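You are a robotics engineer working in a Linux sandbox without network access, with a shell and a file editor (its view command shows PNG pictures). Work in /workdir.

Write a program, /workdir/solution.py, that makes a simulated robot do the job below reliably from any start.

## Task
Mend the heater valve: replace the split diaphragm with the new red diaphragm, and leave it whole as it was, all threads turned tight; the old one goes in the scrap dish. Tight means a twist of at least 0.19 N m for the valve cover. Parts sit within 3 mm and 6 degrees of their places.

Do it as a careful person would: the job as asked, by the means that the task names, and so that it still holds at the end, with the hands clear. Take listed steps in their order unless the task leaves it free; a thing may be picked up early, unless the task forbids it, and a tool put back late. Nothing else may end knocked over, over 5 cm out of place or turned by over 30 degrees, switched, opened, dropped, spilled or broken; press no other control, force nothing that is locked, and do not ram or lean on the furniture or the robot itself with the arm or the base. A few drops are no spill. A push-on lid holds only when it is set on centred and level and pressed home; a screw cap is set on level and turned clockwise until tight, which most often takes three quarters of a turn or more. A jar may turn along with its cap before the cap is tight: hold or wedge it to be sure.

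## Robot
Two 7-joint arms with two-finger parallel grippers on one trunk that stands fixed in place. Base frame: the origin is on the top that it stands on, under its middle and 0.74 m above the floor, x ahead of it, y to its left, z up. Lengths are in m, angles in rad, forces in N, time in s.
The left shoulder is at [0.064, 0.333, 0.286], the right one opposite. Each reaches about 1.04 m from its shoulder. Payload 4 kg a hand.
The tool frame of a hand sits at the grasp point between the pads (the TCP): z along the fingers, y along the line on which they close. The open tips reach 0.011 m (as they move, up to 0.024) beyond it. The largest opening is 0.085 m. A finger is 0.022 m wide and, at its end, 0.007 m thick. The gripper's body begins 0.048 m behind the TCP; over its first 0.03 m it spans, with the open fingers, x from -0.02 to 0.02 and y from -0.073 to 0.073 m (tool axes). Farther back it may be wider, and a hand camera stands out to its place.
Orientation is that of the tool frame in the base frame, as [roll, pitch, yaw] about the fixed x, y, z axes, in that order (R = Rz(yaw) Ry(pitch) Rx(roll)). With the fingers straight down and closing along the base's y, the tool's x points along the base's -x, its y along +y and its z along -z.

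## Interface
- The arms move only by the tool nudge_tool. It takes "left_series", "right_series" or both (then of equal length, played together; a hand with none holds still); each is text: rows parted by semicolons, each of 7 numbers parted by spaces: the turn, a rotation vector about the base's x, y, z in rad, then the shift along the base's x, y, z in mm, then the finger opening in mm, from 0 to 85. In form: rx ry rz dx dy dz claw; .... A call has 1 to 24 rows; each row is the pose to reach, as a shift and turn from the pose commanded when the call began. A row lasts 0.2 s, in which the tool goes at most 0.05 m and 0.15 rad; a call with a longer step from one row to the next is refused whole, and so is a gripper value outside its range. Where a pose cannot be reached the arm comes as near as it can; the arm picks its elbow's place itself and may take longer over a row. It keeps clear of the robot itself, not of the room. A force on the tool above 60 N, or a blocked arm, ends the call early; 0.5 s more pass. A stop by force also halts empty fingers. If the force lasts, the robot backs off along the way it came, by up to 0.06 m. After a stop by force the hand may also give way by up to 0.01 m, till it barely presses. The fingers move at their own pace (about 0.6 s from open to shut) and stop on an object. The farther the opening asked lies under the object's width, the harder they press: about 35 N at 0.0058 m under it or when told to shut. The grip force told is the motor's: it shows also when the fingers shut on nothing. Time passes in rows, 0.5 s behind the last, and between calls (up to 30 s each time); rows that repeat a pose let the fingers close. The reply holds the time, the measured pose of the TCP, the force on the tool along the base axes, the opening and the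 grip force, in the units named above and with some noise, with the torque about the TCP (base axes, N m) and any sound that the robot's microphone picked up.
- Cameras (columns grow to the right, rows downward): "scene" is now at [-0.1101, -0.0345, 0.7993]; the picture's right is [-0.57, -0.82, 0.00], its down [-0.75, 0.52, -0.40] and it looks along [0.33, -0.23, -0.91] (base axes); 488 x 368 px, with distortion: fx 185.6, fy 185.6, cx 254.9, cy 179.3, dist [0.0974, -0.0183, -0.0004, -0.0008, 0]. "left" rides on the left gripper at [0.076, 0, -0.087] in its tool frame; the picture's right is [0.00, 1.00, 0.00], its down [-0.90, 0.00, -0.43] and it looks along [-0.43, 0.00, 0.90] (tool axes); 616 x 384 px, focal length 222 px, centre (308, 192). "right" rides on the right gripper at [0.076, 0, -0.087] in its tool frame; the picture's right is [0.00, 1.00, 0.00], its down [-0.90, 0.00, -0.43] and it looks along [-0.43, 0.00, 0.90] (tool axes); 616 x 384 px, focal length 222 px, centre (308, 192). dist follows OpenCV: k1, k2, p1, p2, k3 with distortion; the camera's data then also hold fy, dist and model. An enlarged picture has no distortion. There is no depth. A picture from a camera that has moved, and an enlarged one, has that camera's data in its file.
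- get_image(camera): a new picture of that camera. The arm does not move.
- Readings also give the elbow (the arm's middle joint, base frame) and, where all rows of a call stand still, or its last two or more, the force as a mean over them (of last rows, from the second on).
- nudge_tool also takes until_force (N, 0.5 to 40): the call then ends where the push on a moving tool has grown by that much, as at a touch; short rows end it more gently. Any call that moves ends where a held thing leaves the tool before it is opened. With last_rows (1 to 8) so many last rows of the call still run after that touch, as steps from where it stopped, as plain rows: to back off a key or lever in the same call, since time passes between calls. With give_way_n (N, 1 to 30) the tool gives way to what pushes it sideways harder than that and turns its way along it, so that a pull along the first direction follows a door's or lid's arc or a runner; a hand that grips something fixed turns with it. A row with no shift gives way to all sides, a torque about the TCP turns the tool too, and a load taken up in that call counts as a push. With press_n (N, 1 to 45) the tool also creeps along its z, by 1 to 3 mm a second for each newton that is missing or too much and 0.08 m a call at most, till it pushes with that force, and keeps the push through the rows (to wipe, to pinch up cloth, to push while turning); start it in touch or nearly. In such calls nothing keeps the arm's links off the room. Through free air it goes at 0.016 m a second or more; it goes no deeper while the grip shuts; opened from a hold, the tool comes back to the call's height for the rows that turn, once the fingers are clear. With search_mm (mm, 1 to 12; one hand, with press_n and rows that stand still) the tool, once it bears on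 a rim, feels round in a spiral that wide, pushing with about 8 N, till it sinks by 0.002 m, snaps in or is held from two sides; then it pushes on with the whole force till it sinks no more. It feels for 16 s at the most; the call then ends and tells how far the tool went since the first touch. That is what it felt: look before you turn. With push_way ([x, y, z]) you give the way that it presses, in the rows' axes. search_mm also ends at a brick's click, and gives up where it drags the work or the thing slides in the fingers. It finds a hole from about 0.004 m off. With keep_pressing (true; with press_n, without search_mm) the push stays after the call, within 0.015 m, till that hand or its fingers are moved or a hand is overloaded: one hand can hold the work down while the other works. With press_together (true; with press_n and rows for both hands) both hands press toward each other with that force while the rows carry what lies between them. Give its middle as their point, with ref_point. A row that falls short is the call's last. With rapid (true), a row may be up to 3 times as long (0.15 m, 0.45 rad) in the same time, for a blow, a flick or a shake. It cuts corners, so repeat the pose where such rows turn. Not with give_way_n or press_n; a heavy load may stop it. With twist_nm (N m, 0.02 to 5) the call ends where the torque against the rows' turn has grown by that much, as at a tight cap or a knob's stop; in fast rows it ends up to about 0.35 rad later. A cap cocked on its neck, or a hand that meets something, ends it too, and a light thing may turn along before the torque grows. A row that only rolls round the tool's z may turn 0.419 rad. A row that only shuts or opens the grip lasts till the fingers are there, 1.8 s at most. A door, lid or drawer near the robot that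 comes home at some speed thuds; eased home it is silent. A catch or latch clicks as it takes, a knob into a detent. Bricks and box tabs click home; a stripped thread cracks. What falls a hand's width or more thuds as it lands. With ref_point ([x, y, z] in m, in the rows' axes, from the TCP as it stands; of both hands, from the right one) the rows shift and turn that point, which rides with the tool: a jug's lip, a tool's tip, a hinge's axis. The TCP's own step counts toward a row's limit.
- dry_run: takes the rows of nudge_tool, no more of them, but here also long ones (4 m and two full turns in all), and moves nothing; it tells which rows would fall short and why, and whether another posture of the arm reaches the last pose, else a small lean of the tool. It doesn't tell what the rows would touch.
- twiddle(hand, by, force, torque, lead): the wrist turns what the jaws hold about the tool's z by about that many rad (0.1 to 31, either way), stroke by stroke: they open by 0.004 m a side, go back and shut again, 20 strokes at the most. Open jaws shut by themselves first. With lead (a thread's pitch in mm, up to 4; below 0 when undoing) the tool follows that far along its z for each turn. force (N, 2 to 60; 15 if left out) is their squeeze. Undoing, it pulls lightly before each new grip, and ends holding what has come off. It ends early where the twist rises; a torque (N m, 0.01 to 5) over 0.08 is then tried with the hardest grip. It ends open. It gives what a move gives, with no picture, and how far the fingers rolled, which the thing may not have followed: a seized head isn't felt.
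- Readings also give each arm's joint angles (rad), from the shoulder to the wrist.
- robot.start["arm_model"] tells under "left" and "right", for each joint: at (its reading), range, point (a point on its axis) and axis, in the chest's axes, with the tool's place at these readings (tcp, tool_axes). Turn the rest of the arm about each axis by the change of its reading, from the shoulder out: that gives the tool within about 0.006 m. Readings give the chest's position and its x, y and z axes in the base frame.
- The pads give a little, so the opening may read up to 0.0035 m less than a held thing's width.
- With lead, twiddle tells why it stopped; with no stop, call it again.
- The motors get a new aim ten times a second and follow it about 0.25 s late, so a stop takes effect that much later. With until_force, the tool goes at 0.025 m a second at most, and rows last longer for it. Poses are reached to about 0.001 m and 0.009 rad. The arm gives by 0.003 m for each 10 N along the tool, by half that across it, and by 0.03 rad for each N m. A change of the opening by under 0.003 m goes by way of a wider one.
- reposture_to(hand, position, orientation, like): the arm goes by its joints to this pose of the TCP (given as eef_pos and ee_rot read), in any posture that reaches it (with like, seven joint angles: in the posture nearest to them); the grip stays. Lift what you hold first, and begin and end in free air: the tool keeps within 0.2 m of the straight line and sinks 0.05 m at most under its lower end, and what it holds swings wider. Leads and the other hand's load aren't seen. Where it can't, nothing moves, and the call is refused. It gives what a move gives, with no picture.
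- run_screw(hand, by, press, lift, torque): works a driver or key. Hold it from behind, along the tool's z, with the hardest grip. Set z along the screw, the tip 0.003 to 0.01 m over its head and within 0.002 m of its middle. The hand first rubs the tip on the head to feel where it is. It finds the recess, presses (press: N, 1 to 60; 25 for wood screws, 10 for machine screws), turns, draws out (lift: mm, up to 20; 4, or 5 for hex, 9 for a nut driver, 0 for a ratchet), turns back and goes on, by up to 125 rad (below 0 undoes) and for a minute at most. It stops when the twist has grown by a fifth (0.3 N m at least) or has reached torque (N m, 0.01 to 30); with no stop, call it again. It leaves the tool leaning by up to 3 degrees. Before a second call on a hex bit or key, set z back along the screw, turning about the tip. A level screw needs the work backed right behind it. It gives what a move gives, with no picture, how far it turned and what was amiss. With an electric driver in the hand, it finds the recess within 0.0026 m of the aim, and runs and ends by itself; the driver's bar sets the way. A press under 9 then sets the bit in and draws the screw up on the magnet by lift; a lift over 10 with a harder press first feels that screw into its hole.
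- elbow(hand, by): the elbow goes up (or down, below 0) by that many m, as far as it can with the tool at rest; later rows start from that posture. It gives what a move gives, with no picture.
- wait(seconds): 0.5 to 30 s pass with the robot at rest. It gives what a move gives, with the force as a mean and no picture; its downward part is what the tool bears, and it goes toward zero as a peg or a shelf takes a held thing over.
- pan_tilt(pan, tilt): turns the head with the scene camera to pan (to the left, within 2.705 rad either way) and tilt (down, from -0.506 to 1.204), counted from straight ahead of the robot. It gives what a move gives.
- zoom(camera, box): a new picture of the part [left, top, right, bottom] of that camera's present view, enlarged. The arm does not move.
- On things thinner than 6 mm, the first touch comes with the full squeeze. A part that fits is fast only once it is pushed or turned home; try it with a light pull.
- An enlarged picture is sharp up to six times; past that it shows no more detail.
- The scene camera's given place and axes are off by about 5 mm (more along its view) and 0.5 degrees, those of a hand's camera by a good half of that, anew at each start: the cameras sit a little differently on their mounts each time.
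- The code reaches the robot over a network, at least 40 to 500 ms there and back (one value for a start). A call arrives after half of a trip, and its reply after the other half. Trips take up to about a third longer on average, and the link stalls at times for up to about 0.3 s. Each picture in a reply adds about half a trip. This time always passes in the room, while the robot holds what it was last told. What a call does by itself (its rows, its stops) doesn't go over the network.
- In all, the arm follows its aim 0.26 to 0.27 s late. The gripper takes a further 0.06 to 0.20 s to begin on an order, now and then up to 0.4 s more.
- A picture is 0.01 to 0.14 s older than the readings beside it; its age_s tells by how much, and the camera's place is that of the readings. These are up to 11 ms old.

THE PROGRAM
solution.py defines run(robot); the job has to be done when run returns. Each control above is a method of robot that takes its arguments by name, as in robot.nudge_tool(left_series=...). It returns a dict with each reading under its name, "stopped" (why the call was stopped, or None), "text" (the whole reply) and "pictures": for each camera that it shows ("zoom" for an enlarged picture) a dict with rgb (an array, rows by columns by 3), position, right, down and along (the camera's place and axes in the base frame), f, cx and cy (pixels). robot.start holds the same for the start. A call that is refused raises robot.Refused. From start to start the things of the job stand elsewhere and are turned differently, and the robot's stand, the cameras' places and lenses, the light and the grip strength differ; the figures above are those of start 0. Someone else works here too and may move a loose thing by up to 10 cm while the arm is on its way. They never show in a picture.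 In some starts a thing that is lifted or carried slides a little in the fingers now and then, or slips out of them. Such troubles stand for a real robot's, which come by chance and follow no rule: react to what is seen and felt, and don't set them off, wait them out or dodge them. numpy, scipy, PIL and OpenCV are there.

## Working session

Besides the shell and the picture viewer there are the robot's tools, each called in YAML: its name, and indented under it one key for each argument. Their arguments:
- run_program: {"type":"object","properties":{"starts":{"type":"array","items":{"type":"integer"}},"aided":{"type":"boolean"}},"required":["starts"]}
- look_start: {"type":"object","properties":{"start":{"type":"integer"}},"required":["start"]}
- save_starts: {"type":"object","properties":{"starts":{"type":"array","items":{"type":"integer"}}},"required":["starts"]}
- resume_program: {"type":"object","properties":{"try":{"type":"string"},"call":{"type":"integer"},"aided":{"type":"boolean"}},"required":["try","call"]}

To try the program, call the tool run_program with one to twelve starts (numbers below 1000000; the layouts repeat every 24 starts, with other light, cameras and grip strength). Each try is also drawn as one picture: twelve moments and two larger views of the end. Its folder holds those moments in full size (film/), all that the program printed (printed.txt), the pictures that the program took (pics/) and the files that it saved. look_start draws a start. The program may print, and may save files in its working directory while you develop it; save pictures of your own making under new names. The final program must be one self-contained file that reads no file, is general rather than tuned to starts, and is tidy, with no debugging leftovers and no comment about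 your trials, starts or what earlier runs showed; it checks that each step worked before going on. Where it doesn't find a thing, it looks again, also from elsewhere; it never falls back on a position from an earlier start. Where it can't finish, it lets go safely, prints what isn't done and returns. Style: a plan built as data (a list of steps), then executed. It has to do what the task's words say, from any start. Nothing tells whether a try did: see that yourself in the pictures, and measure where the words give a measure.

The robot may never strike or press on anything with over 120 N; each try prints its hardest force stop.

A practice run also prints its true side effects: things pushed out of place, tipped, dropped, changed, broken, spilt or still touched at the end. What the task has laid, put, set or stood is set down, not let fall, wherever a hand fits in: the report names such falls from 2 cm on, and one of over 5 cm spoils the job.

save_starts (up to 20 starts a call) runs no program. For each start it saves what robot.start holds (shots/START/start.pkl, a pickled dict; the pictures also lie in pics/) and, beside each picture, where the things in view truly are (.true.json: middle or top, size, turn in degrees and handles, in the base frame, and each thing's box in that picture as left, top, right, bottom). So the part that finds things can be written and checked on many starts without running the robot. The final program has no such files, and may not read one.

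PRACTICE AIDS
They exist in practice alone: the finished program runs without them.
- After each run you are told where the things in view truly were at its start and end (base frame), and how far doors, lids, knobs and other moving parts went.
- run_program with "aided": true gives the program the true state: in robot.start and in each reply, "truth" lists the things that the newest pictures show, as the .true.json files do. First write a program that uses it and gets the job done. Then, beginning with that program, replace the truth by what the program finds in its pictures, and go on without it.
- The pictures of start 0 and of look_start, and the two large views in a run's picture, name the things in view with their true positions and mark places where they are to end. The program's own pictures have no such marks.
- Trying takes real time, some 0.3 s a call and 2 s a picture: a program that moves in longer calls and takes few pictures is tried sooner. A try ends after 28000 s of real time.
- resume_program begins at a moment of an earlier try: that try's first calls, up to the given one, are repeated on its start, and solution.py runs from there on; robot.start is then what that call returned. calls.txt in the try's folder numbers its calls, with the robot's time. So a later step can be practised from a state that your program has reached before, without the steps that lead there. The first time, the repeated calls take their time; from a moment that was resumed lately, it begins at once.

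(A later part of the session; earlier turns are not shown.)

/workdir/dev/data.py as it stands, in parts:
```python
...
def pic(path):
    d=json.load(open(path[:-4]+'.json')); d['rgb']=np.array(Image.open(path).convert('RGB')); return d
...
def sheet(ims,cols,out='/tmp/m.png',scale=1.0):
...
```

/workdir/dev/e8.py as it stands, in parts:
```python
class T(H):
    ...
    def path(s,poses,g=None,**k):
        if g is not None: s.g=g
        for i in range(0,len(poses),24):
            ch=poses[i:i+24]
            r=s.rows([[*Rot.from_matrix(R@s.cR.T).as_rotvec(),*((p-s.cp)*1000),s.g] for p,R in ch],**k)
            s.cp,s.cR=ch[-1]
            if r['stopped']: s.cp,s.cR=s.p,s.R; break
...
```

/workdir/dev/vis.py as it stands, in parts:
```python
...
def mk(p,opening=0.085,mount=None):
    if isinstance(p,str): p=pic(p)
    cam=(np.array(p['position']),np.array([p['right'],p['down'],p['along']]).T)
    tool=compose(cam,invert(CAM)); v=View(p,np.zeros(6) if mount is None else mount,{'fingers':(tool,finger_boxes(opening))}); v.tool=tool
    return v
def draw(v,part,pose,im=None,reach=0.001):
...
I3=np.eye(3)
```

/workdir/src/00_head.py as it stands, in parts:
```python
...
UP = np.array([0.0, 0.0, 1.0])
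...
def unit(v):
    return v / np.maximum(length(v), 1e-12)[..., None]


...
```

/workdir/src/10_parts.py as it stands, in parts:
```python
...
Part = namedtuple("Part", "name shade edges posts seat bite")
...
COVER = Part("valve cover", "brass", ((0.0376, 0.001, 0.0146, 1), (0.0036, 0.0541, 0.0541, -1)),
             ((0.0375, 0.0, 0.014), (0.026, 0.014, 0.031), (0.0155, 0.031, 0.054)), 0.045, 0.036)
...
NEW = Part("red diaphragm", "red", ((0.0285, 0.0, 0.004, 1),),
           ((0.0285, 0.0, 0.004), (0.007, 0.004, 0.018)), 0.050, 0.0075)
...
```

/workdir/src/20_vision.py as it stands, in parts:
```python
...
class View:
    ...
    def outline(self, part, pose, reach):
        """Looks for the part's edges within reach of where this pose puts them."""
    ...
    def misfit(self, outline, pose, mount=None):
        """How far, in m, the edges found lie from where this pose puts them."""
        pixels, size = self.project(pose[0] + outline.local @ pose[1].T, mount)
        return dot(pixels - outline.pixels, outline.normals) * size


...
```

```bash
cd /workdir; sed -n '/== probe red/,$p' runs/015_start36/log.txt | grep -E "^==|^!!|PROBE|foot|TEXT|truth|fit .*hand|fit valve  |press_n" | sed -E 's/ q\[.*\]//' | cut -c1-420
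```

```text
== probe red
    fit red diaphragm hand q1.00 at[509.8, 202.7, 69.8] tilt0.6 err[0.8, 0.7, -1.2] T0 inhand[-0.1, 0.0, 31.2] a-0.8
    fit valve  q0.59 at[324.9, 202.2, 0.0] tilt0.0 err[-0.1, -0.8, 0.0] T0 
    fit valve  q0.59 at[325.0, 202.2, 0.0] tilt0.0 err[-0.0, -0.8, 0.0] T0 
    fit red diaphragm hand q0.98 at[325.6, 202.0, 74.9] tilt0.4 err[0.6, 1.0, -1.1] T0 inhand[0.6, -0.3, 31.1] a-0.6
  PROBE red diaphragm (0, 0) [0.0, 0.0, 0.0]
  foot [325.6, 201.8, 52.7]
  201 nudge l x4 {'press_n': 6, 'search_mm': 4, 'push_way': [0, 0, -1]} t366.8 p[324.7, 203.8, 79.5] y-126 l-0.4 F[-0.1, 0.4, 0.5] M[0.05, 0.0, 0.01] w0.014 g29.5 STOP stopped in row 4 (left hand): it sank and bears again, or is held from two sides; the commanded pose is now the measured one
  TEXT time: 366.8 | left_eef_pos: [0.3247, 0.2038, 0.0795] | left_ee_rot: [-3.138, -0.007, -2.192] | left_wrist_force: [-0.1, 0.4, 0.5] | left_mean force: [-0.57, 0.89, 5.3] | left_moment: [0.05, 0.0, 0.01] | left_grip_width: 0.014 | left_gripper_force: 29.5 | left_joint angles: [0.066, 0.443, -0.471, 2.304, 0.428, 0.471, 1.307] | left_elbow: [0.2386, 0.3231, 0.6667] | right_eef_pos: [0.3548, -0.1414, 0.3797] | righ
  foot [324.6, 202.9, 48.4]
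  truth [('heater valve', [0.324, 0.203, 0.028], 0), ('red diaphragm', [0.324, 0.203, 0.059], 0)]
    fit red diaphragm hand q0.97 at[325.3, 202.1, 65.4] tilt0.7 err[0.3, 1.1, -1.6] T0 inhand[0.4, -0.1, 30.8] a0.2
  PROBE red diaphragm (2, 0) [-1.2, -1.6, 0.0]
  foot [324.4, 200.5, 54.6]
  212 nudge l x4 {'press_n': 6, 'search_mm': 4, 'push_way': [0, 0, -1]} t382.8 p[324.8, 202.8, 81.9] y-127 l-0.4 F[0.1, 0.8, 0.7] M[-0.04, 0.04, 0.02] w0.014 g30.2 STOP stopped in row 4 (left hand): it sank and bears again, or is held from two sides; the commanded pose is now the measured one
  TEXT time: 382.8 | left_eef_pos: [0.3248, 0.2028, 0.0819] | left_ee_rot: [3.14, -0.007, -2.218] | left_wrist_force: [0.1, 0.8, 0.7] | left_mean force: [1.51, 1.75, 5.7] | left_moment: [-0.04, 0.04, 0.02] | left_grip_width: 0.014 | left_gripper_force: 30.2 | left_joint angles: [0.054, 0.443, -0.494, 2.295, 0.429, 0.49, 1.328] | left_elbow: [0.2394, 0.3266, 0.6683] | right_eef_pos: [0.3548, -0.1414, 0.3797] | right_e
  foot [324.5, 202.3, 51.1]
  truth [('heater valve', [0.324, 0.203, 0.028], 0), ('red diaphragm', [0.324, 0.201, 0.061], 5)]
    fit red diaphragm hand q0.97 at[324.5, 199.6, 65.1] tilt5.4 err[0.5, -0.4, -1.9] T5 inhand[0.8, -0.5, 30.9] a5.6
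  PROBE red diaphragm (0, 2) [1.6, -1.2, 0.0]
  foot [327.3, 200.2, 54.6]
  223 nudge l x4 {'press_n': 6, 'search_mm': 4, 'push_way': [0, 0, -1]} t397.2 p[324.8, 202.0, 79.3] y-127 l5.9 F[-0.8, -0.6, 1.0] M[-0.02, -0.01, 0.03] w0.014 g29.9 STOP stopped in row 4 (left hand): it sank and bears again, or is held from two sides; the commanded pose is now the measured one
  TEXT time: 397.2 | left_eef_pos: [0.3248, 0.202, 0.0793] | left_ee_rot: [3.131, 0.103, -2.225] | left_wrist_force: [-0.8, -0.6, 1.0] | left_mean force: [-0.69, 0.84, 4.71] | left_moment: [-0.02, -0.01, 0.03] | left_grip_width: 0.014 | left_gripper_force: 29.9 | left_joint angles: [0.258, 0.433, -0.38, 2.307, 0.565, 0.503, 1.108] | left_elbow: [0.2291, 0.2935, 0.6657] | right_eef_pos: [0.3548, -0.1413, 0.3797] | rig
  foot [326.4, 203.8, 48.5]
  truth [('heater valve', [0.324, 0.203, 0.028], 0), ('red diaphragm', [0.325, 0.203, 0.059], 0)]
    fit red diaphragm hand q0.98 at[326.5, 201.4, 64.7] tilt0.9 err[1.5, 0.4, -1.3] T1 inhand[1.0, -0.4, 30.9] a6.4
  PROBE red diaphragm (-2.5, -1) [0.7, 2.6, 0.0]
  foot [326.3, 204.4, 52.6]
  234 nudge l x4 {'press_n': 6, 'search_mm': 4, 'push_way': [0, 0, -1]} t418.8 p[323.1, 202.7, 79.3] y-126 l5.9 F[-0.4, -0.1, -0.3] M[0.01, -0.01, -0.01] w0.014 g30.0 STOP stopped in row 4 (left hand): it sank and bears again, or is held from two sides; the commanded pose is now the measured one
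  TEXT time: 418.8 | left_eef_pos: [0.3231, 0.2027, 0.0793] | left_ee_rot: [-3.126, 0.103, -2.192] | left_wrist_force: [-0.4, -0.1, -0.3] | left_mean force: [-0.33, -0.25, 5.53] | left_moment: [0.01, -0.01, -0.01] | left_grip_width: 0.014 | left_gripper_force: 30.0 | left_joint angles: [0.267, 0.419, -0.365, 2.335, 0.585, 0.463, 1.058] | left_elbow: [0.2236, 0.2923, 0.6722] | right_eef_pos: [0.3548, -0.1413, 0.3797] 
  foot [325.0, 203.9, 48.5]
  truth [('heater valve', [0.324, 0.203, 0.028], 0), ('red diaphragm', [0.324, 0.203, 0.059], 1)]
    fit red diaphragm hand q0.98 at[325.5, 204.6, 65.9] tilt0.4 err[0.5, 0.6, -1.1] T1 inhand[1.2, -0.4, 30.3] a7.0
  PROBE red diaphragm (0, 0) [0.0, 0.0, 0.0]
  foot [325.0, 202.2, 54.0]
  240 nudge l x4 {'press_n': 6, 'search_mm': 4, 'push_way': [0, 0, -1]} t435.2 p[322.7, 201.6, 78.9] y-125 l7.7 F[-0.3, 0.5, 0.9] M[0.0, 0.0, -0.01] w0.014 g29.3 STOP stopped in row 4 (left hand): it sank and bears again, or is held from two sides; the commanded pose is now the measured one
  TEXT time: 435.2 | left_eef_pos: [0.3227, 0.2016, 0.0789] | left_ee_rot: [-3.142, 0.134, -2.19] | left_wrist_force: [-0.3, 0.5, 0.9] | left_mean force: [0.02, 0.66, 5.48] | left_moment: [0.0, 0.0, -0.01] | left_grip_width: 0.014 | left_gripper_force: 29.3 | left_joint angles: [0.319, 0.428, -0.349, 2.321, 0.609, 0.496, 1.0] | left_elbow: [0.2254, 0.2818, 0.6724] | right_eef_pos: [0.3548, -0.1413, 0.3797] | right_ee
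  foot [324.6, 203.7, 48.7]
  truth [('heater valve', [0.324, 0.202, 0.028], 0), ('red diaphragm', [0.324, 0.203, 0.059], 0)]
== probe pin
    fit push pin hand q1.00 at[583.5, 331.9, 72.2] tilt1.9 err[1.5, -0.1, 3.2] T1 inhand[1.5, 0.4, 44.3] a2.4
    fit valve  q0.52 at[323.6, 203.0, 0.0] tilt0.0 err[-0.4, 1.0, 0.0] T0 
    fit valve  q0.52 at[323.6, 203.0, 0.0] tilt0.0 err[-0.4, 1.0, 0.0] T0 
    fit push pin hand q0.98 at[324.8, 201.6, 85.4] tilt1.1 err[0.8, -1.4, 2.4] T1 inhand[2.0, 0.5, 44.3] a3.3
  PROBE push pin (0, 0) [0.0, 0.0, 0.0]
  foot [325.2, 201.7, 68.1]
  273 nudge l x4 {'press_n': 6, 'search_mm': 4, 'push_way': [0, 0, -1]} t485.2 p[326.1, 203.1, 100.5] y-30 l2.9 F[-0.4, 0.2, 1.0] M[0.02, 0.03, 0.0] w0.0062 g28.3 STOP stopped in row 4 (left hand): it sank and bears again, or is held from two sides; the commanded pose is now the measured one
  TEXT time: 485.2 | left_eef_pos: [0.3261, 0.2031, 0.1005] | left_ee_rot: [3.124, 0.051, -0.524] | left_wrist_force: [-0.4, 0.2, 1.0] | left_mean force: [-0.6, -0.32, 3.16] | left_moment: [0.02, 0.03, 0.0] | left_grip_width: 0.0062 | left_gripper_force: 28.3 | left_joint angles: [0.148, 0.391, -0.354, 2.229, 0.208, 0.606, -0.134] | left_elbow: [0.2177, 0.3129, 0.6743] | right_eef_pos: [0.3548, -0.1413, 0.3797] | rig
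  foot [325.2, 202.2, 56.2]
  truth [('heater valve', [0.324, 0.202, 0.028], 0), ('push pin', [0.325, 0.203, 0.081], 2)]
    fit push pin hand q1.00 at[325.3, 202.1, 77.5] tilt0.7 err[0.3, -0.9, 2.5] T2 inhand[2.0, 0.6, 44.6] a3.8
  PROBE push pin (2, 0) [1.7, -1.0, 0.0]
  foot [326.8, 200.9, 68.4]
  279 nudge l x4 {'press_n': 6, 'search_mm': 4, 'push_way': [0, 0, -1]} t495.8 p[326.4, 201.5, 100.8] y-30 l3.7 F[-0.8, 0.6, 1.4] M[0.01, -0.02, -0.03] w0.0062 g28.3 STOP stopped in row 4 (left hand): it sank and bears again, or is held from two sides; the commanded pose is now the measured one
  TEXT time: 495.8 | left_eef_pos: [0.3264, 0.2015, 0.1008] | left_ee_rot: [3.138, 0.065, -0.522] | left_wrist_force: [-0.8, 0.6, 1.4] | left_mean force: [-0.56, 0.5, 4.31] | left_moment: [0.01, -0.02, -0.03] | left_grip_width: 0.0062 | left_gripper_force: 28.3 | left_joint angles: [0.178, 0.398, -0.342, 2.215, 0.22, 0.627, -0.161] | left_elbow: [0.2186, 0.3061, 0.6739] | right_eef_pos: [0.3548, -0.1413, 0.3797] | ri
  foot [325.2, 201.3, 56.2]
  truth [('heater valve', [0.324, 0.202, 0.028], 0), ('push pin', [0.325, 0.202, 0.082], 3)]
    fit push pin hand q1.00 at[327.5, 200.8, 77.3] tilt0.8 err[0.5, -0.2, 2.3] T2 inhand[2.1, 0.2, 44.5] a4.4
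  PROBE push pin (0, 2) [1.0, 1.7, 0.0]
  foot [326.6, 203.7, 70.0]
  287 nudge l x4 {'press_n': 6, 'search_mm': 4, 'push_way': [0, 0, -1]} t509.3 p[327.0, 202.0, 100.8] y-30 l4.2 F[-0.6, 0.2, 0.5] M[-0.03, 0.01, 0.03] w0.0062 g28.2 STOP stopped in row 4 (left hand): it sank and bears again, or is held from two sides; the commanded pose is now the measured one
  TEXT time: 509.3 | left_eef_pos: [0.327, 0.202, 0.1008] | left_ee_rot: [3.138, 0.073, -0.518] | left_wrist_force: [-0.6, 0.2, 0.5] | left_mean force: [-0.7, -1.34, 4.32] | left_moment: [-0.03, 0.01, 0.03] | left_grip_width: 0.0062 | left_gripper_force: 28.2 | left_joint angles: [0.18, 0.401, -0.339, 2.206, 0.216, 0.639, -0.159] | left_elbow: [0.2201, 0.3043, 0.6714] | right_eef_pos: [0.3548, -0.1413, 0.3797] | righ
  foot [325.8, 202.2, 56.3]
  truth [('heater valve', [0.324, 0.202, 0.028], 0), ('push pin', [0.325, 0.203, 0.082], 3)]
    fit push pin hand q1.00 at[326.8, 203.3, 78.0] tilt0.4 err[-0.2, -0.7, 3.0] T3 inhand[2.2, 0.6, 43.9] a3.7
  PROBE push pin (-2.5, -1) [-2.7, 0.4, 0.0]
  foot [323.6, 201.6, 69.2]
  293 nudge l x4 {'press_n': 6, 'search_mm': 4, 'push_way': [0, 0, -1]} t518.7 p[324.4, 202.2, 100.4] y-30 l2.7 F[-0.1, -0.3, -0.1] M[-0.01, -0.03, 0.0] w0.0062 g28.4 STOP stopped in row 4 (left hand): it sank and bears again, or is held from two sides; the commanded pose is now the measured one
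  TEXT time: 518.7 | left_eef_pos: [0.3244, 0.2022, 0.1004] | left_ee_rot: [3.138, 0.047, -0.52] | left_wrist_force: [-0.1, -0.3, -0.1] | left_mean force: [0.29, -1.08, 3.29] | left_moment: [-0.01, -0.03, 0.0] | left_grip_width: 0.0062 | left_gripper_force: 28.4 | left_joint angles: [0.18, 0.386, -0.337, 2.238, 0.216, 0.597, -0.159] | left_elbow: [0.2165, 0.308, 0.6769] | right_eef_pos: [0.3548, -0.1413, 0.3797] | ri
  foot [324.1, 201.5, 56.4]
  truth [('heater valve', [0.324, 0.202, 0.028], 0), ('push pin', [0.323, 0.203, 0.081], 1)]
    fit push pin hand q1.00 at[322.7, 202.3, 77.0] tilt0.3 err[-0.3, -0.7, 3.0] T2 inhand[2.1, 0.5, 44.1] a3.7
  PROBE push pin (0, 0) [0.0, 0.0, 0.0]
  foot [325.4, 201.9, 68.5]
  299 nudge l x4 {'press_n': 6, 'search_mm': 4, 'push_way': [0, 0, -1]} t528.0 p[327.2, 202.2, 100.7] y-30 l4.0 F[-1.2, -1.1, 1.7] M[0.0, 0.02, 0.0] w0.0062 g28.3 STOP stopped in row 4 (left hand): it sank and bears again, or is held from two sides; the commanded pose is now the measured one
  TEXT time: 528.0 | left_eef_pos: [0.3272, 0.2022, 0.1007] | left_ee_rot: [3.131, 0.07, -0.524] | left_wrist_force: [-1.2, -1.1, 1.7] | left_mean force: [-0.91, -0.3, 3.48] | left_moment: [0.0, 0.02, 0.0] | left_grip_width: 0.0062 | left_gripper_force: 28.3 | left_joint angles: [0.171, 0.401, -0.339, 2.21, 0.206, 0.632, -0.138] | left_elbow: [0.2196, 0.3098, 0.6743] | right_eef_pos: [0.3548, -0.1413, 0.3797] | right
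  foot [325.8, 201.9, 56.5]
  truth [('heater valve', [0.324, 0.202, 0.028], 0), ('push pin', [0.326, 0.203, 0.082], 2)]
== probe cover
    fit valve cover hand q0.87 at[453.9, 333.8, 69.8] tilt0.4 err[-0.1, -0.2, -0.2] T0 inhand[-0.0, 0.6, 58.1] a-0.3
    fit valve  q0.78 at[323.7, 201.9, 0.0] tilt0.0 err[-0.3, -0.1, 0.0] T0 
    fit valve cover hand q0.73 at[322.6, 201.4, 127.0] tilt0.1 err[-0.4, -0.6, -1.0] T0 inhand[-0.3, -0.5, 58.4] a-0.3
  PROBE valve cover (0, 0) [0.0, 0.0, 0.0]
  foot [325.2, 202.2, 55.1]
  325 nudge l x4 {'press_n': 6, 'search_mm': 4, 'push_way': [0, 0, -1]} t569.0 p[323.6, 201.6, 107.8] y67 l-0.3 F[0.8, 0.3, -2.3] M[-0.05, 0.04, -0.01] w0.0304 g30.0 STOP stopped in row 4 (left hand): it sank and bears again, or is held from two sides; the commanded pose is now the measured one
  TEXT time: 569.0 | left_eef_pos: [0.3236, 0.2016, 0.1078] | left_ee_rot: [-3.138, -0.005, 1.173] | left_wrist_force: [0.8, 0.3, -2.3] | left_mean force: [-0.65, 0.45, 3.35] | left_moment: [-0.05, 0.04, -0.01] | left_grip_width: 0.0304 | left_gripper_force: 30.0 | left_joint angles: [0.429, 0.318, -0.031, 2.276, 0.028, 0.552, -1.656] | left_elbow: [0.183, 0.279, 0.686] | right_eef_pos: [0.3548, -0.1413, 0.3797] | ri
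  foot [322.9, 201.8, 49.4]
  truth [('heater valve', [0.324, 0.202, 0.028], 0), ('valve cover', [0.324, 0.202, 0.077], 0)]
    fit valve cover hand q0.72 at[326.2, 201.5, 118.7] tilt0.5 err[0.2, -0.5, -0.3] T0 inhand[0.0, 0.1, 58.1] a0.2
  PROBE valve cover (2, 0) [0.8, 1.8, 0.0]
  foot [326.2, 203.4, 55.6]
  337 nudge l x4 {'press_n': 6, 'search_mm': 4, 'push_way': [0, 0, -1]} t595.2 p[321.8, 202.4, 107.4] y65 l-0.4 F[-0.2, 0.9, -3.1] M[-0.09, -0.04, 0.04] w0.0304 g29.6 STOP stopped in row 4 (left hand): it sank and bears again, or is held from two sides; the commanded pose is now the measured one
  TEXT time: 595.2 | left_eef_pos: [0.3218, 0.2024, 0.1074] | left_ee_rot: [-3.14, -0.007, 1.136] | left_wrist_force: [-0.2, 0.9, -3.1] | left_mean force: [-1.16, 0.71, 3.62] | left_moment: [-0.09, -0.04, 0.04] | left_grip_width: 0.0304 | left_gripper_force: 29.6 | left_joint angles: [0.44, 0.314, -0.019, 2.285, 0.024, 0.545, -1.616] | left_elbow: [0.1827, 0.2814, 0.6871] | right_eef_pos: [0.3548, -0.1414, 0.3797] | 
  foot [322.0, 202.8, 49.3]
  truth [('heater valve', [0.322, 0.203, 0.028], 0), ('valve cover', [0.322, 0.203, 0.077], 0)]
    fit valve cover hand q0.73 at[325.6, 203.4, 117.7] tilt0.2 err[-0.4, -0.6, -1.3] T1 inhand[-0.6, -0.4, 57.7] a0.1
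  PROBE valve cover (0, 2) [-1.8, 0.8, 0.0]
  foot [323.5, 202.3, 55.8]
  345 nudge l x4 {'press_n': 6, 'search_mm': 4, 'push_way': [0, 0, -1]} t617.3 p[319.8, 203.6, 107.3] y67 l0.4 F[-0.1, 0.4, -1.5] M[0.02, -0.05, 0.0] w0.0304 g29.6 STOP stopped in row 4 (left hand): it sank and bears again, or is held from two sides; the commanded pose is now the measured one
  TEXT time: 617.3 | left_eef_pos: [0.3198, 0.2036, 0.1073] | left_ee_rot: [-3.135, 0.007, 1.171] | left_wrist_force: [-0.1, 0.4, -1.5] | left_mean force: [-1.08, 0.69, 3.53] | left_moment: [0.02, -0.05, 0.0] | left_grip_width: 0.0304 | left_gripper_force: 29.6 | left_joint angles: [0.433, 0.312, -0.009, 2.288, -0.007, 0.548, -1.606] | left_elbow: [0.1818, 0.2828, 0.6818] | right_eef_pos: [0.3548, -0.1414, 0.3797] | 
  foot [318.7, 203.0, 49.6]
  truth [('heater valve', [0.32, 0.204, 0.028], 0), ('valve cover', [0.32, 0.204, 0.077], 0)]
    fit valve cover hand q0.73 at[324.1, 203.5, 118.1] tilt0.3 err[-0.9, -0.5, -0.9] T1 inhand[0.5, -0.6, 57.5] a0.6
  PROBE valve cover (0, 0) [0.0, 0.0, 0.0]
  foot [325.2, 202.6, 77.7]
  351 nudge l x4 {'press_n': 6, 'search_mm': 4, 'push_way': [0, 0, -1]} t645.3 p[326.4, 201.7, 134.8] y66 l0.5 F[-1.7, 0.3, 4.0] M[0.03, 0.09, 0.01] w0.0304 g29.6 
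  TEXT time: 645.3 | left_eef_pos: [0.3264, 0.2017, 0.1348] | left_ee_rot: [-3.136, 0.009, 1.157] | left_wrist_force: [-1.7, 0.3, 4.0] | left_mean force: [-0.09, 0.24, 4.2] | left_moment: [0.03, 0.09, 0.01] | left_grip_width: 0.0304 | left_gripper_force: 29.6 | left_joint angles: [0.435, 0.253, -0.002, 2.231, -0.014, 0.661, -1.581] | left_elbow: [0.1591, 0.2907, 0.6937] | right_eef_pos: [0.3548, -0.1414, 0.3797] | ri
  foot [325.6, 202.0, 77.3]
  truth [('heater valve', [0.318, 0.205, 0.028], 0), ('valve cover', [0.327, 0.202, 0.105], 0)]
== finish
!! Trouble('the fingers did not get the cover') ['finish', 'regrip']
```

```bash
cd /workdir; cat >> dev/vis.py <<'EOF'
def load_run(run):
    E=[json.loads(l) for l in open(f'/workdir/runs/{run}/views.jsonl')]
    F=sorted(f for f in glob.glob(f'/workdir/runs/{run}/pics/*.png') if not os.path.basename(f).startswith('000'))
    F.sort(key=lambda f:int(os.path.basename(f).split('_')[0]))
    assert len(E)==len(F),(len(E),len(F))
    for e,f in zip(E,F): e['file']=f; e['T']={t['name']:t for t in e['truth']}
    return E
def view_of(e,mount=None): return mk(e['file'],e['width'],np.array(e['mount']) if mount is None else mount)
EOF
cat > dev/t_tour.py <<'EOF'
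from vis import *
E=load_run('015_start36'); ims=[]
for tag in sys.argv[1:]:
    for e in E:
        if e['tag']==tag: ims.append(pic(e['file'])['rgb'])
sheet(ims,5,scale=0.62)
EOF
python dev/t_tour.py 'valve pin' pin 'valve old' old 'valve empty' 'valve red'
```

```text
(no output)
```

View /tmp/m.png

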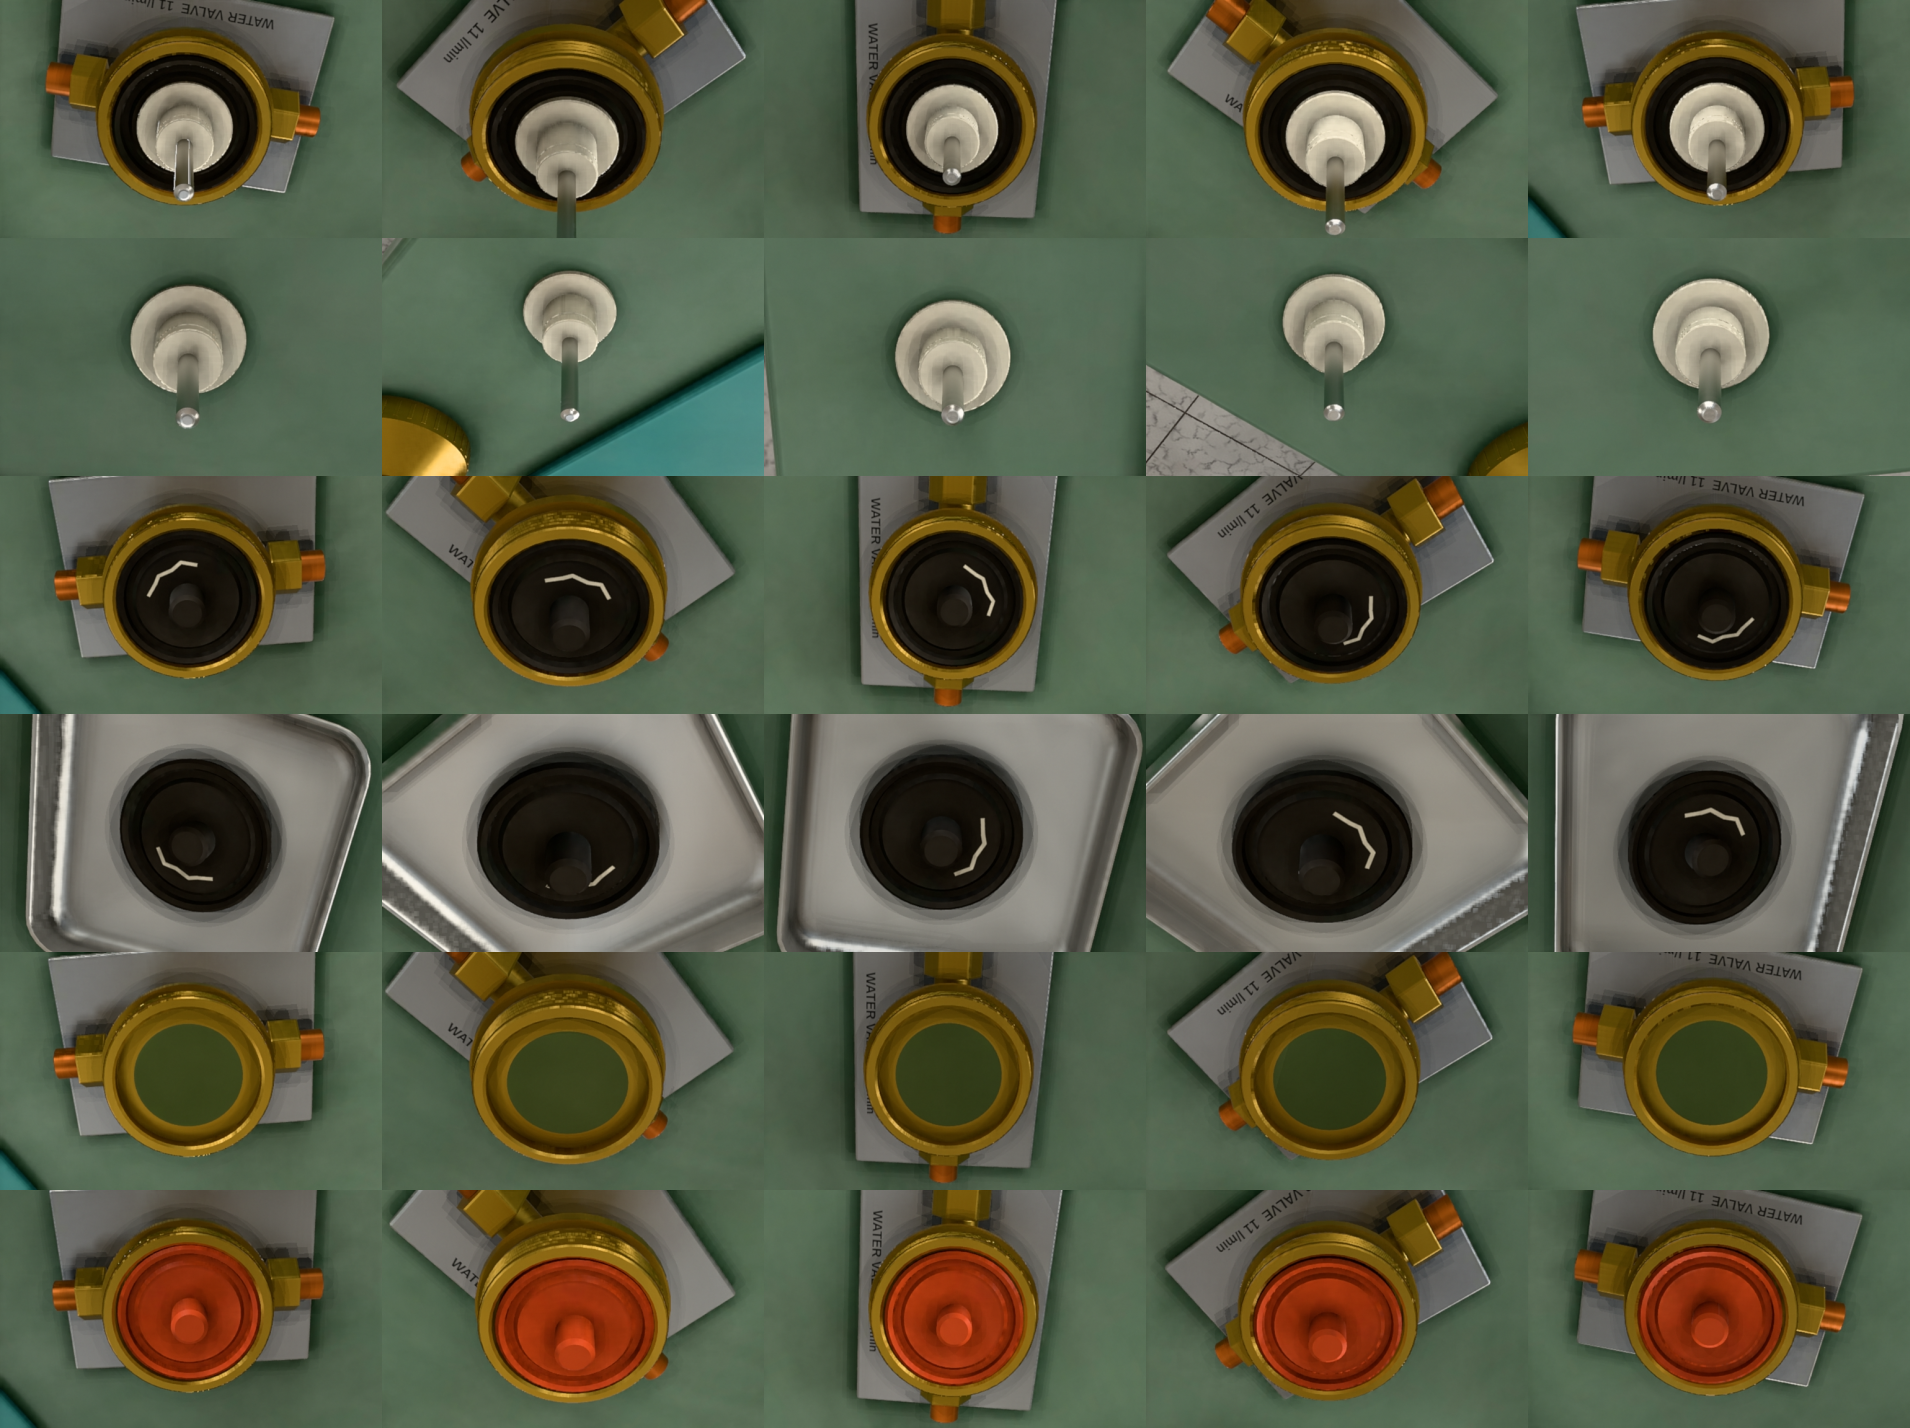

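```bash
cd /workdir; cat > dev/t_circ.py <<'EOF'
from vis import *
E=load_run('015_start36')
def circle(tag,name,shade,edges,base,posts,c0=None,fixc=False,same_r=True):
    es=[e for e in E if e['tag']==tag]; vs=[view_of(e) for e in es]
    c=np.array(es[0]['T'][name]['centre'])*[1,1,0]+base*UP if c0 is None else np.array(c0)
    G=np.array(edges,float)
    for reach in (0.004,0.002,0.0012,0.001):
        O=[]
        for k,g in enumerate(G):
            p=Part('x',shade if isinstance(shade,str) else shade[k],(tuple(g),),posts,0,0)
            for v in vs:
                o=v.outline(p,(c,I3),reach)
                if len(o.local): O.append((k,v,o,(np.abs(o.local[:,2]-g[1])<1e-9) if np.isfinite(g[1]) else np.zeros(len(o.local),bool)))
        def res(x,raw=False):
            cc=c+np.append(x[:2],0)*1e-3*(not fixc); g=G[:,:3]+x[2:].reshape(-1,3)*1e-3; out=[]
            for k,v,o,near in O:
                L=unit(o.local*[1,1,0])*g[k,0]+np.where(near,g[k,1],g[k,1] if G[k,1]==G[k,2] else g[k,2])[:,None]*UP
                out.append(v.misfit(o._replace(local=L),(cc,I3))/0.00015)
            if raw: return out
            e=np.concatenate(out); return np.concatenate([np.sign(e)*np.sqrt(np.log1p(e*e)),x/10])
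        r=least_squares(res,np.zeros(2+3*len(G))); x=r.x; raw=res(x,True)
        c=c+np.append(x[:2],0)*1e-3*(not fixc); eq=G[:,1]==G[:,2]; G[:,:3]+=x[2:].reshape(-1,3)*1e-3; G[eq,2]=G[eq,1]
    sd=np.sqrt(np.diag(np.linalg.inv(r.jac.T@r.jac)))
    print(tag,'centre',(c*1e3).round(2),'truth',es[0]['T'][name]['centre'])
    for k,g in enumerate(G):
        e=np.concatenate([a for a,o in zip(raw,O) if o[0]==k])*0.15
        print('   ',(g[:3]*1e3).round(2),'sd',sd[2+3*k:5+3*k].round(2),'n',len(e),'med',np.median(np.abs(e)).round(3),'out',(np.abs(e)>0.5).mean().round(2))
    return c,G,vs
N=np.nan
if __name__=='__main__':
    print(E[10]['valve'])
    circle('valve empty','heater valve','brass',[(0.034,N,0.0555,1),(0.021,0.05,0.05,-1)],0,((0.001,0,0.001),))
    circle('valve old','heater valve','brass',[(0.034,N,0.0555,1),(0.0295,0.056,0.054,-1)],0,((0.007,0.056,0.068),))
    circle('valve pin','heater valve',['brass','brass','white'],[(0.034,N,0.0555,1),(0.0295,0.056,0.054,-1),(0.018,0.053,0.055,1)],0,((0.012,0.056,0.075),))
    circle('valve red','heater valve',['brass','brass','red'],[(0.034,N,0.0555,1),(0.0295,0.056,0.054,-1),(0.0285,0.056,0.054,1)],0,((0.007,0.056,0.068),))
    circle('pin','push pin','white',[(0.018,0.0,0.002,1)],0,((0.012,0.003,0.022),))
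    circle('red','red diaphragm','red',[(0.0285,0.0,0.004,1)],0.008,NEW.posts)
    circle('old','split diaphragm','black',[(0.0285,0.0,0.004,1)],0.004,NEW.posts)
    circle('cover','valve cover','brass',COVER.edges,0.0,COVER.posts)
EOF
python dev/t_circ.py
```

```text
[0.3239435561768742, 0.20267351977633052, -0.0]
valve empty centre [324.36 202.06   0.  ] truth [0.325, 0.203, 0.028]
    [33.24   nan 56.07] sd [ 0.04 10.    0.08] n 258 med 0.158 out 0.14
    [21.65 51.05 51.05] sd [ 0.01  0.03 10.  ] n 480 med 0.103 out 0.06
valve old centre [324.44 202.09   0.  ] truth [0.325, 0.203, 0.028]
    [33.19   nan 56.08] sd [ 0.04 10.    0.08] n 257 med 0.141 out 0.13
    [28.4  54.37 54.75] sd [0.02 0.11 0.06] n 478 med 0.199 out 0.08
valve pin centre [324.57 202.19   0.  ] truth [0.325, 0.203, 0.028]
    [33.35   nan 55.75] sd [ 0.03 10.    0.07] n 252 med 0.149 out 0.13
    [28.5  54.86 55.14] sd [0.02 0.09 0.07] n 419 med 0.153 out 0.06
    [18.41 55.48 56.28] sd [0.02 0.09 0.11] n 339 med 0.118 out 0.0
valve red centre [323.73 201.69   0.  ] truth [0.324, 0.202, 0.028]
    [33.14   nan 56.34] sd [ 0.04 10.    0.08] n 256 med 0.129 out 0.11
    [29.28 56.82 54.17] sd [0.03 0.09 0.07] n 479 med 0.218 out 0.25
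    [29.28 56.82 54.17] sd [0.02 0.09 0.07] n 479 med 0.218 out 0.25
pin centre [582.19 332.26   0.  ] truth [0.582, 0.333, 0.028]
    [18.49  2.98  2.04] sd [0.02 0.08 0.14] n 329 med 0.127 out 0.0
red centre [508.74 201.41   8.  ] truth [0.509, 0.202, 0.017]
    [28.    2.51  5.17] sd [0.02 0.09 0.04] n 480 med 0.101 out 0.01
old centre [133.   175.92   4.  ] truth [0.133, 0.177, 0.013]
    [28.07 -1.87  5.02] sd [0.02 0.12 0.07] n 461 med 0.192 out 0.25
cover centre [454.24 334.31   0.  ] truth [0.454, 0.335, 0.027]
    [37.69  2.34 14.23] sd [0.02 0.11 0.07] n 386 med 0.143 out 0.11
    [ 3.72 55.11 55.11] sd [ 0.13  0.23 10.  ] n 12 med 0.12 out 0.0
```

```bash
cd /workdir; cat > dev/t_x.py <<'EOF'
from t_circ import *
es=[e for e in E if e['tag']=='valve red']; ims=[]
p=Part('x','red',((0.02928,0.0568,0.0542,1),),((0.007,0.056,0.068),),0,0)
import cv2
for e in es[:2]:
    v=view_of(e); ims+= [cv2.resize(x[20:384,110:510],None,fx=2,fy=2,interpolation=cv2.INTER_CUBIC) for x in (v.rgb.astype(np.uint8),draw(v,p,(np.array([.32373,.20169,0]),I3)))]
sheet(ims,2)
EOF
python dev/t_x.py
```

```text
(no output)
```

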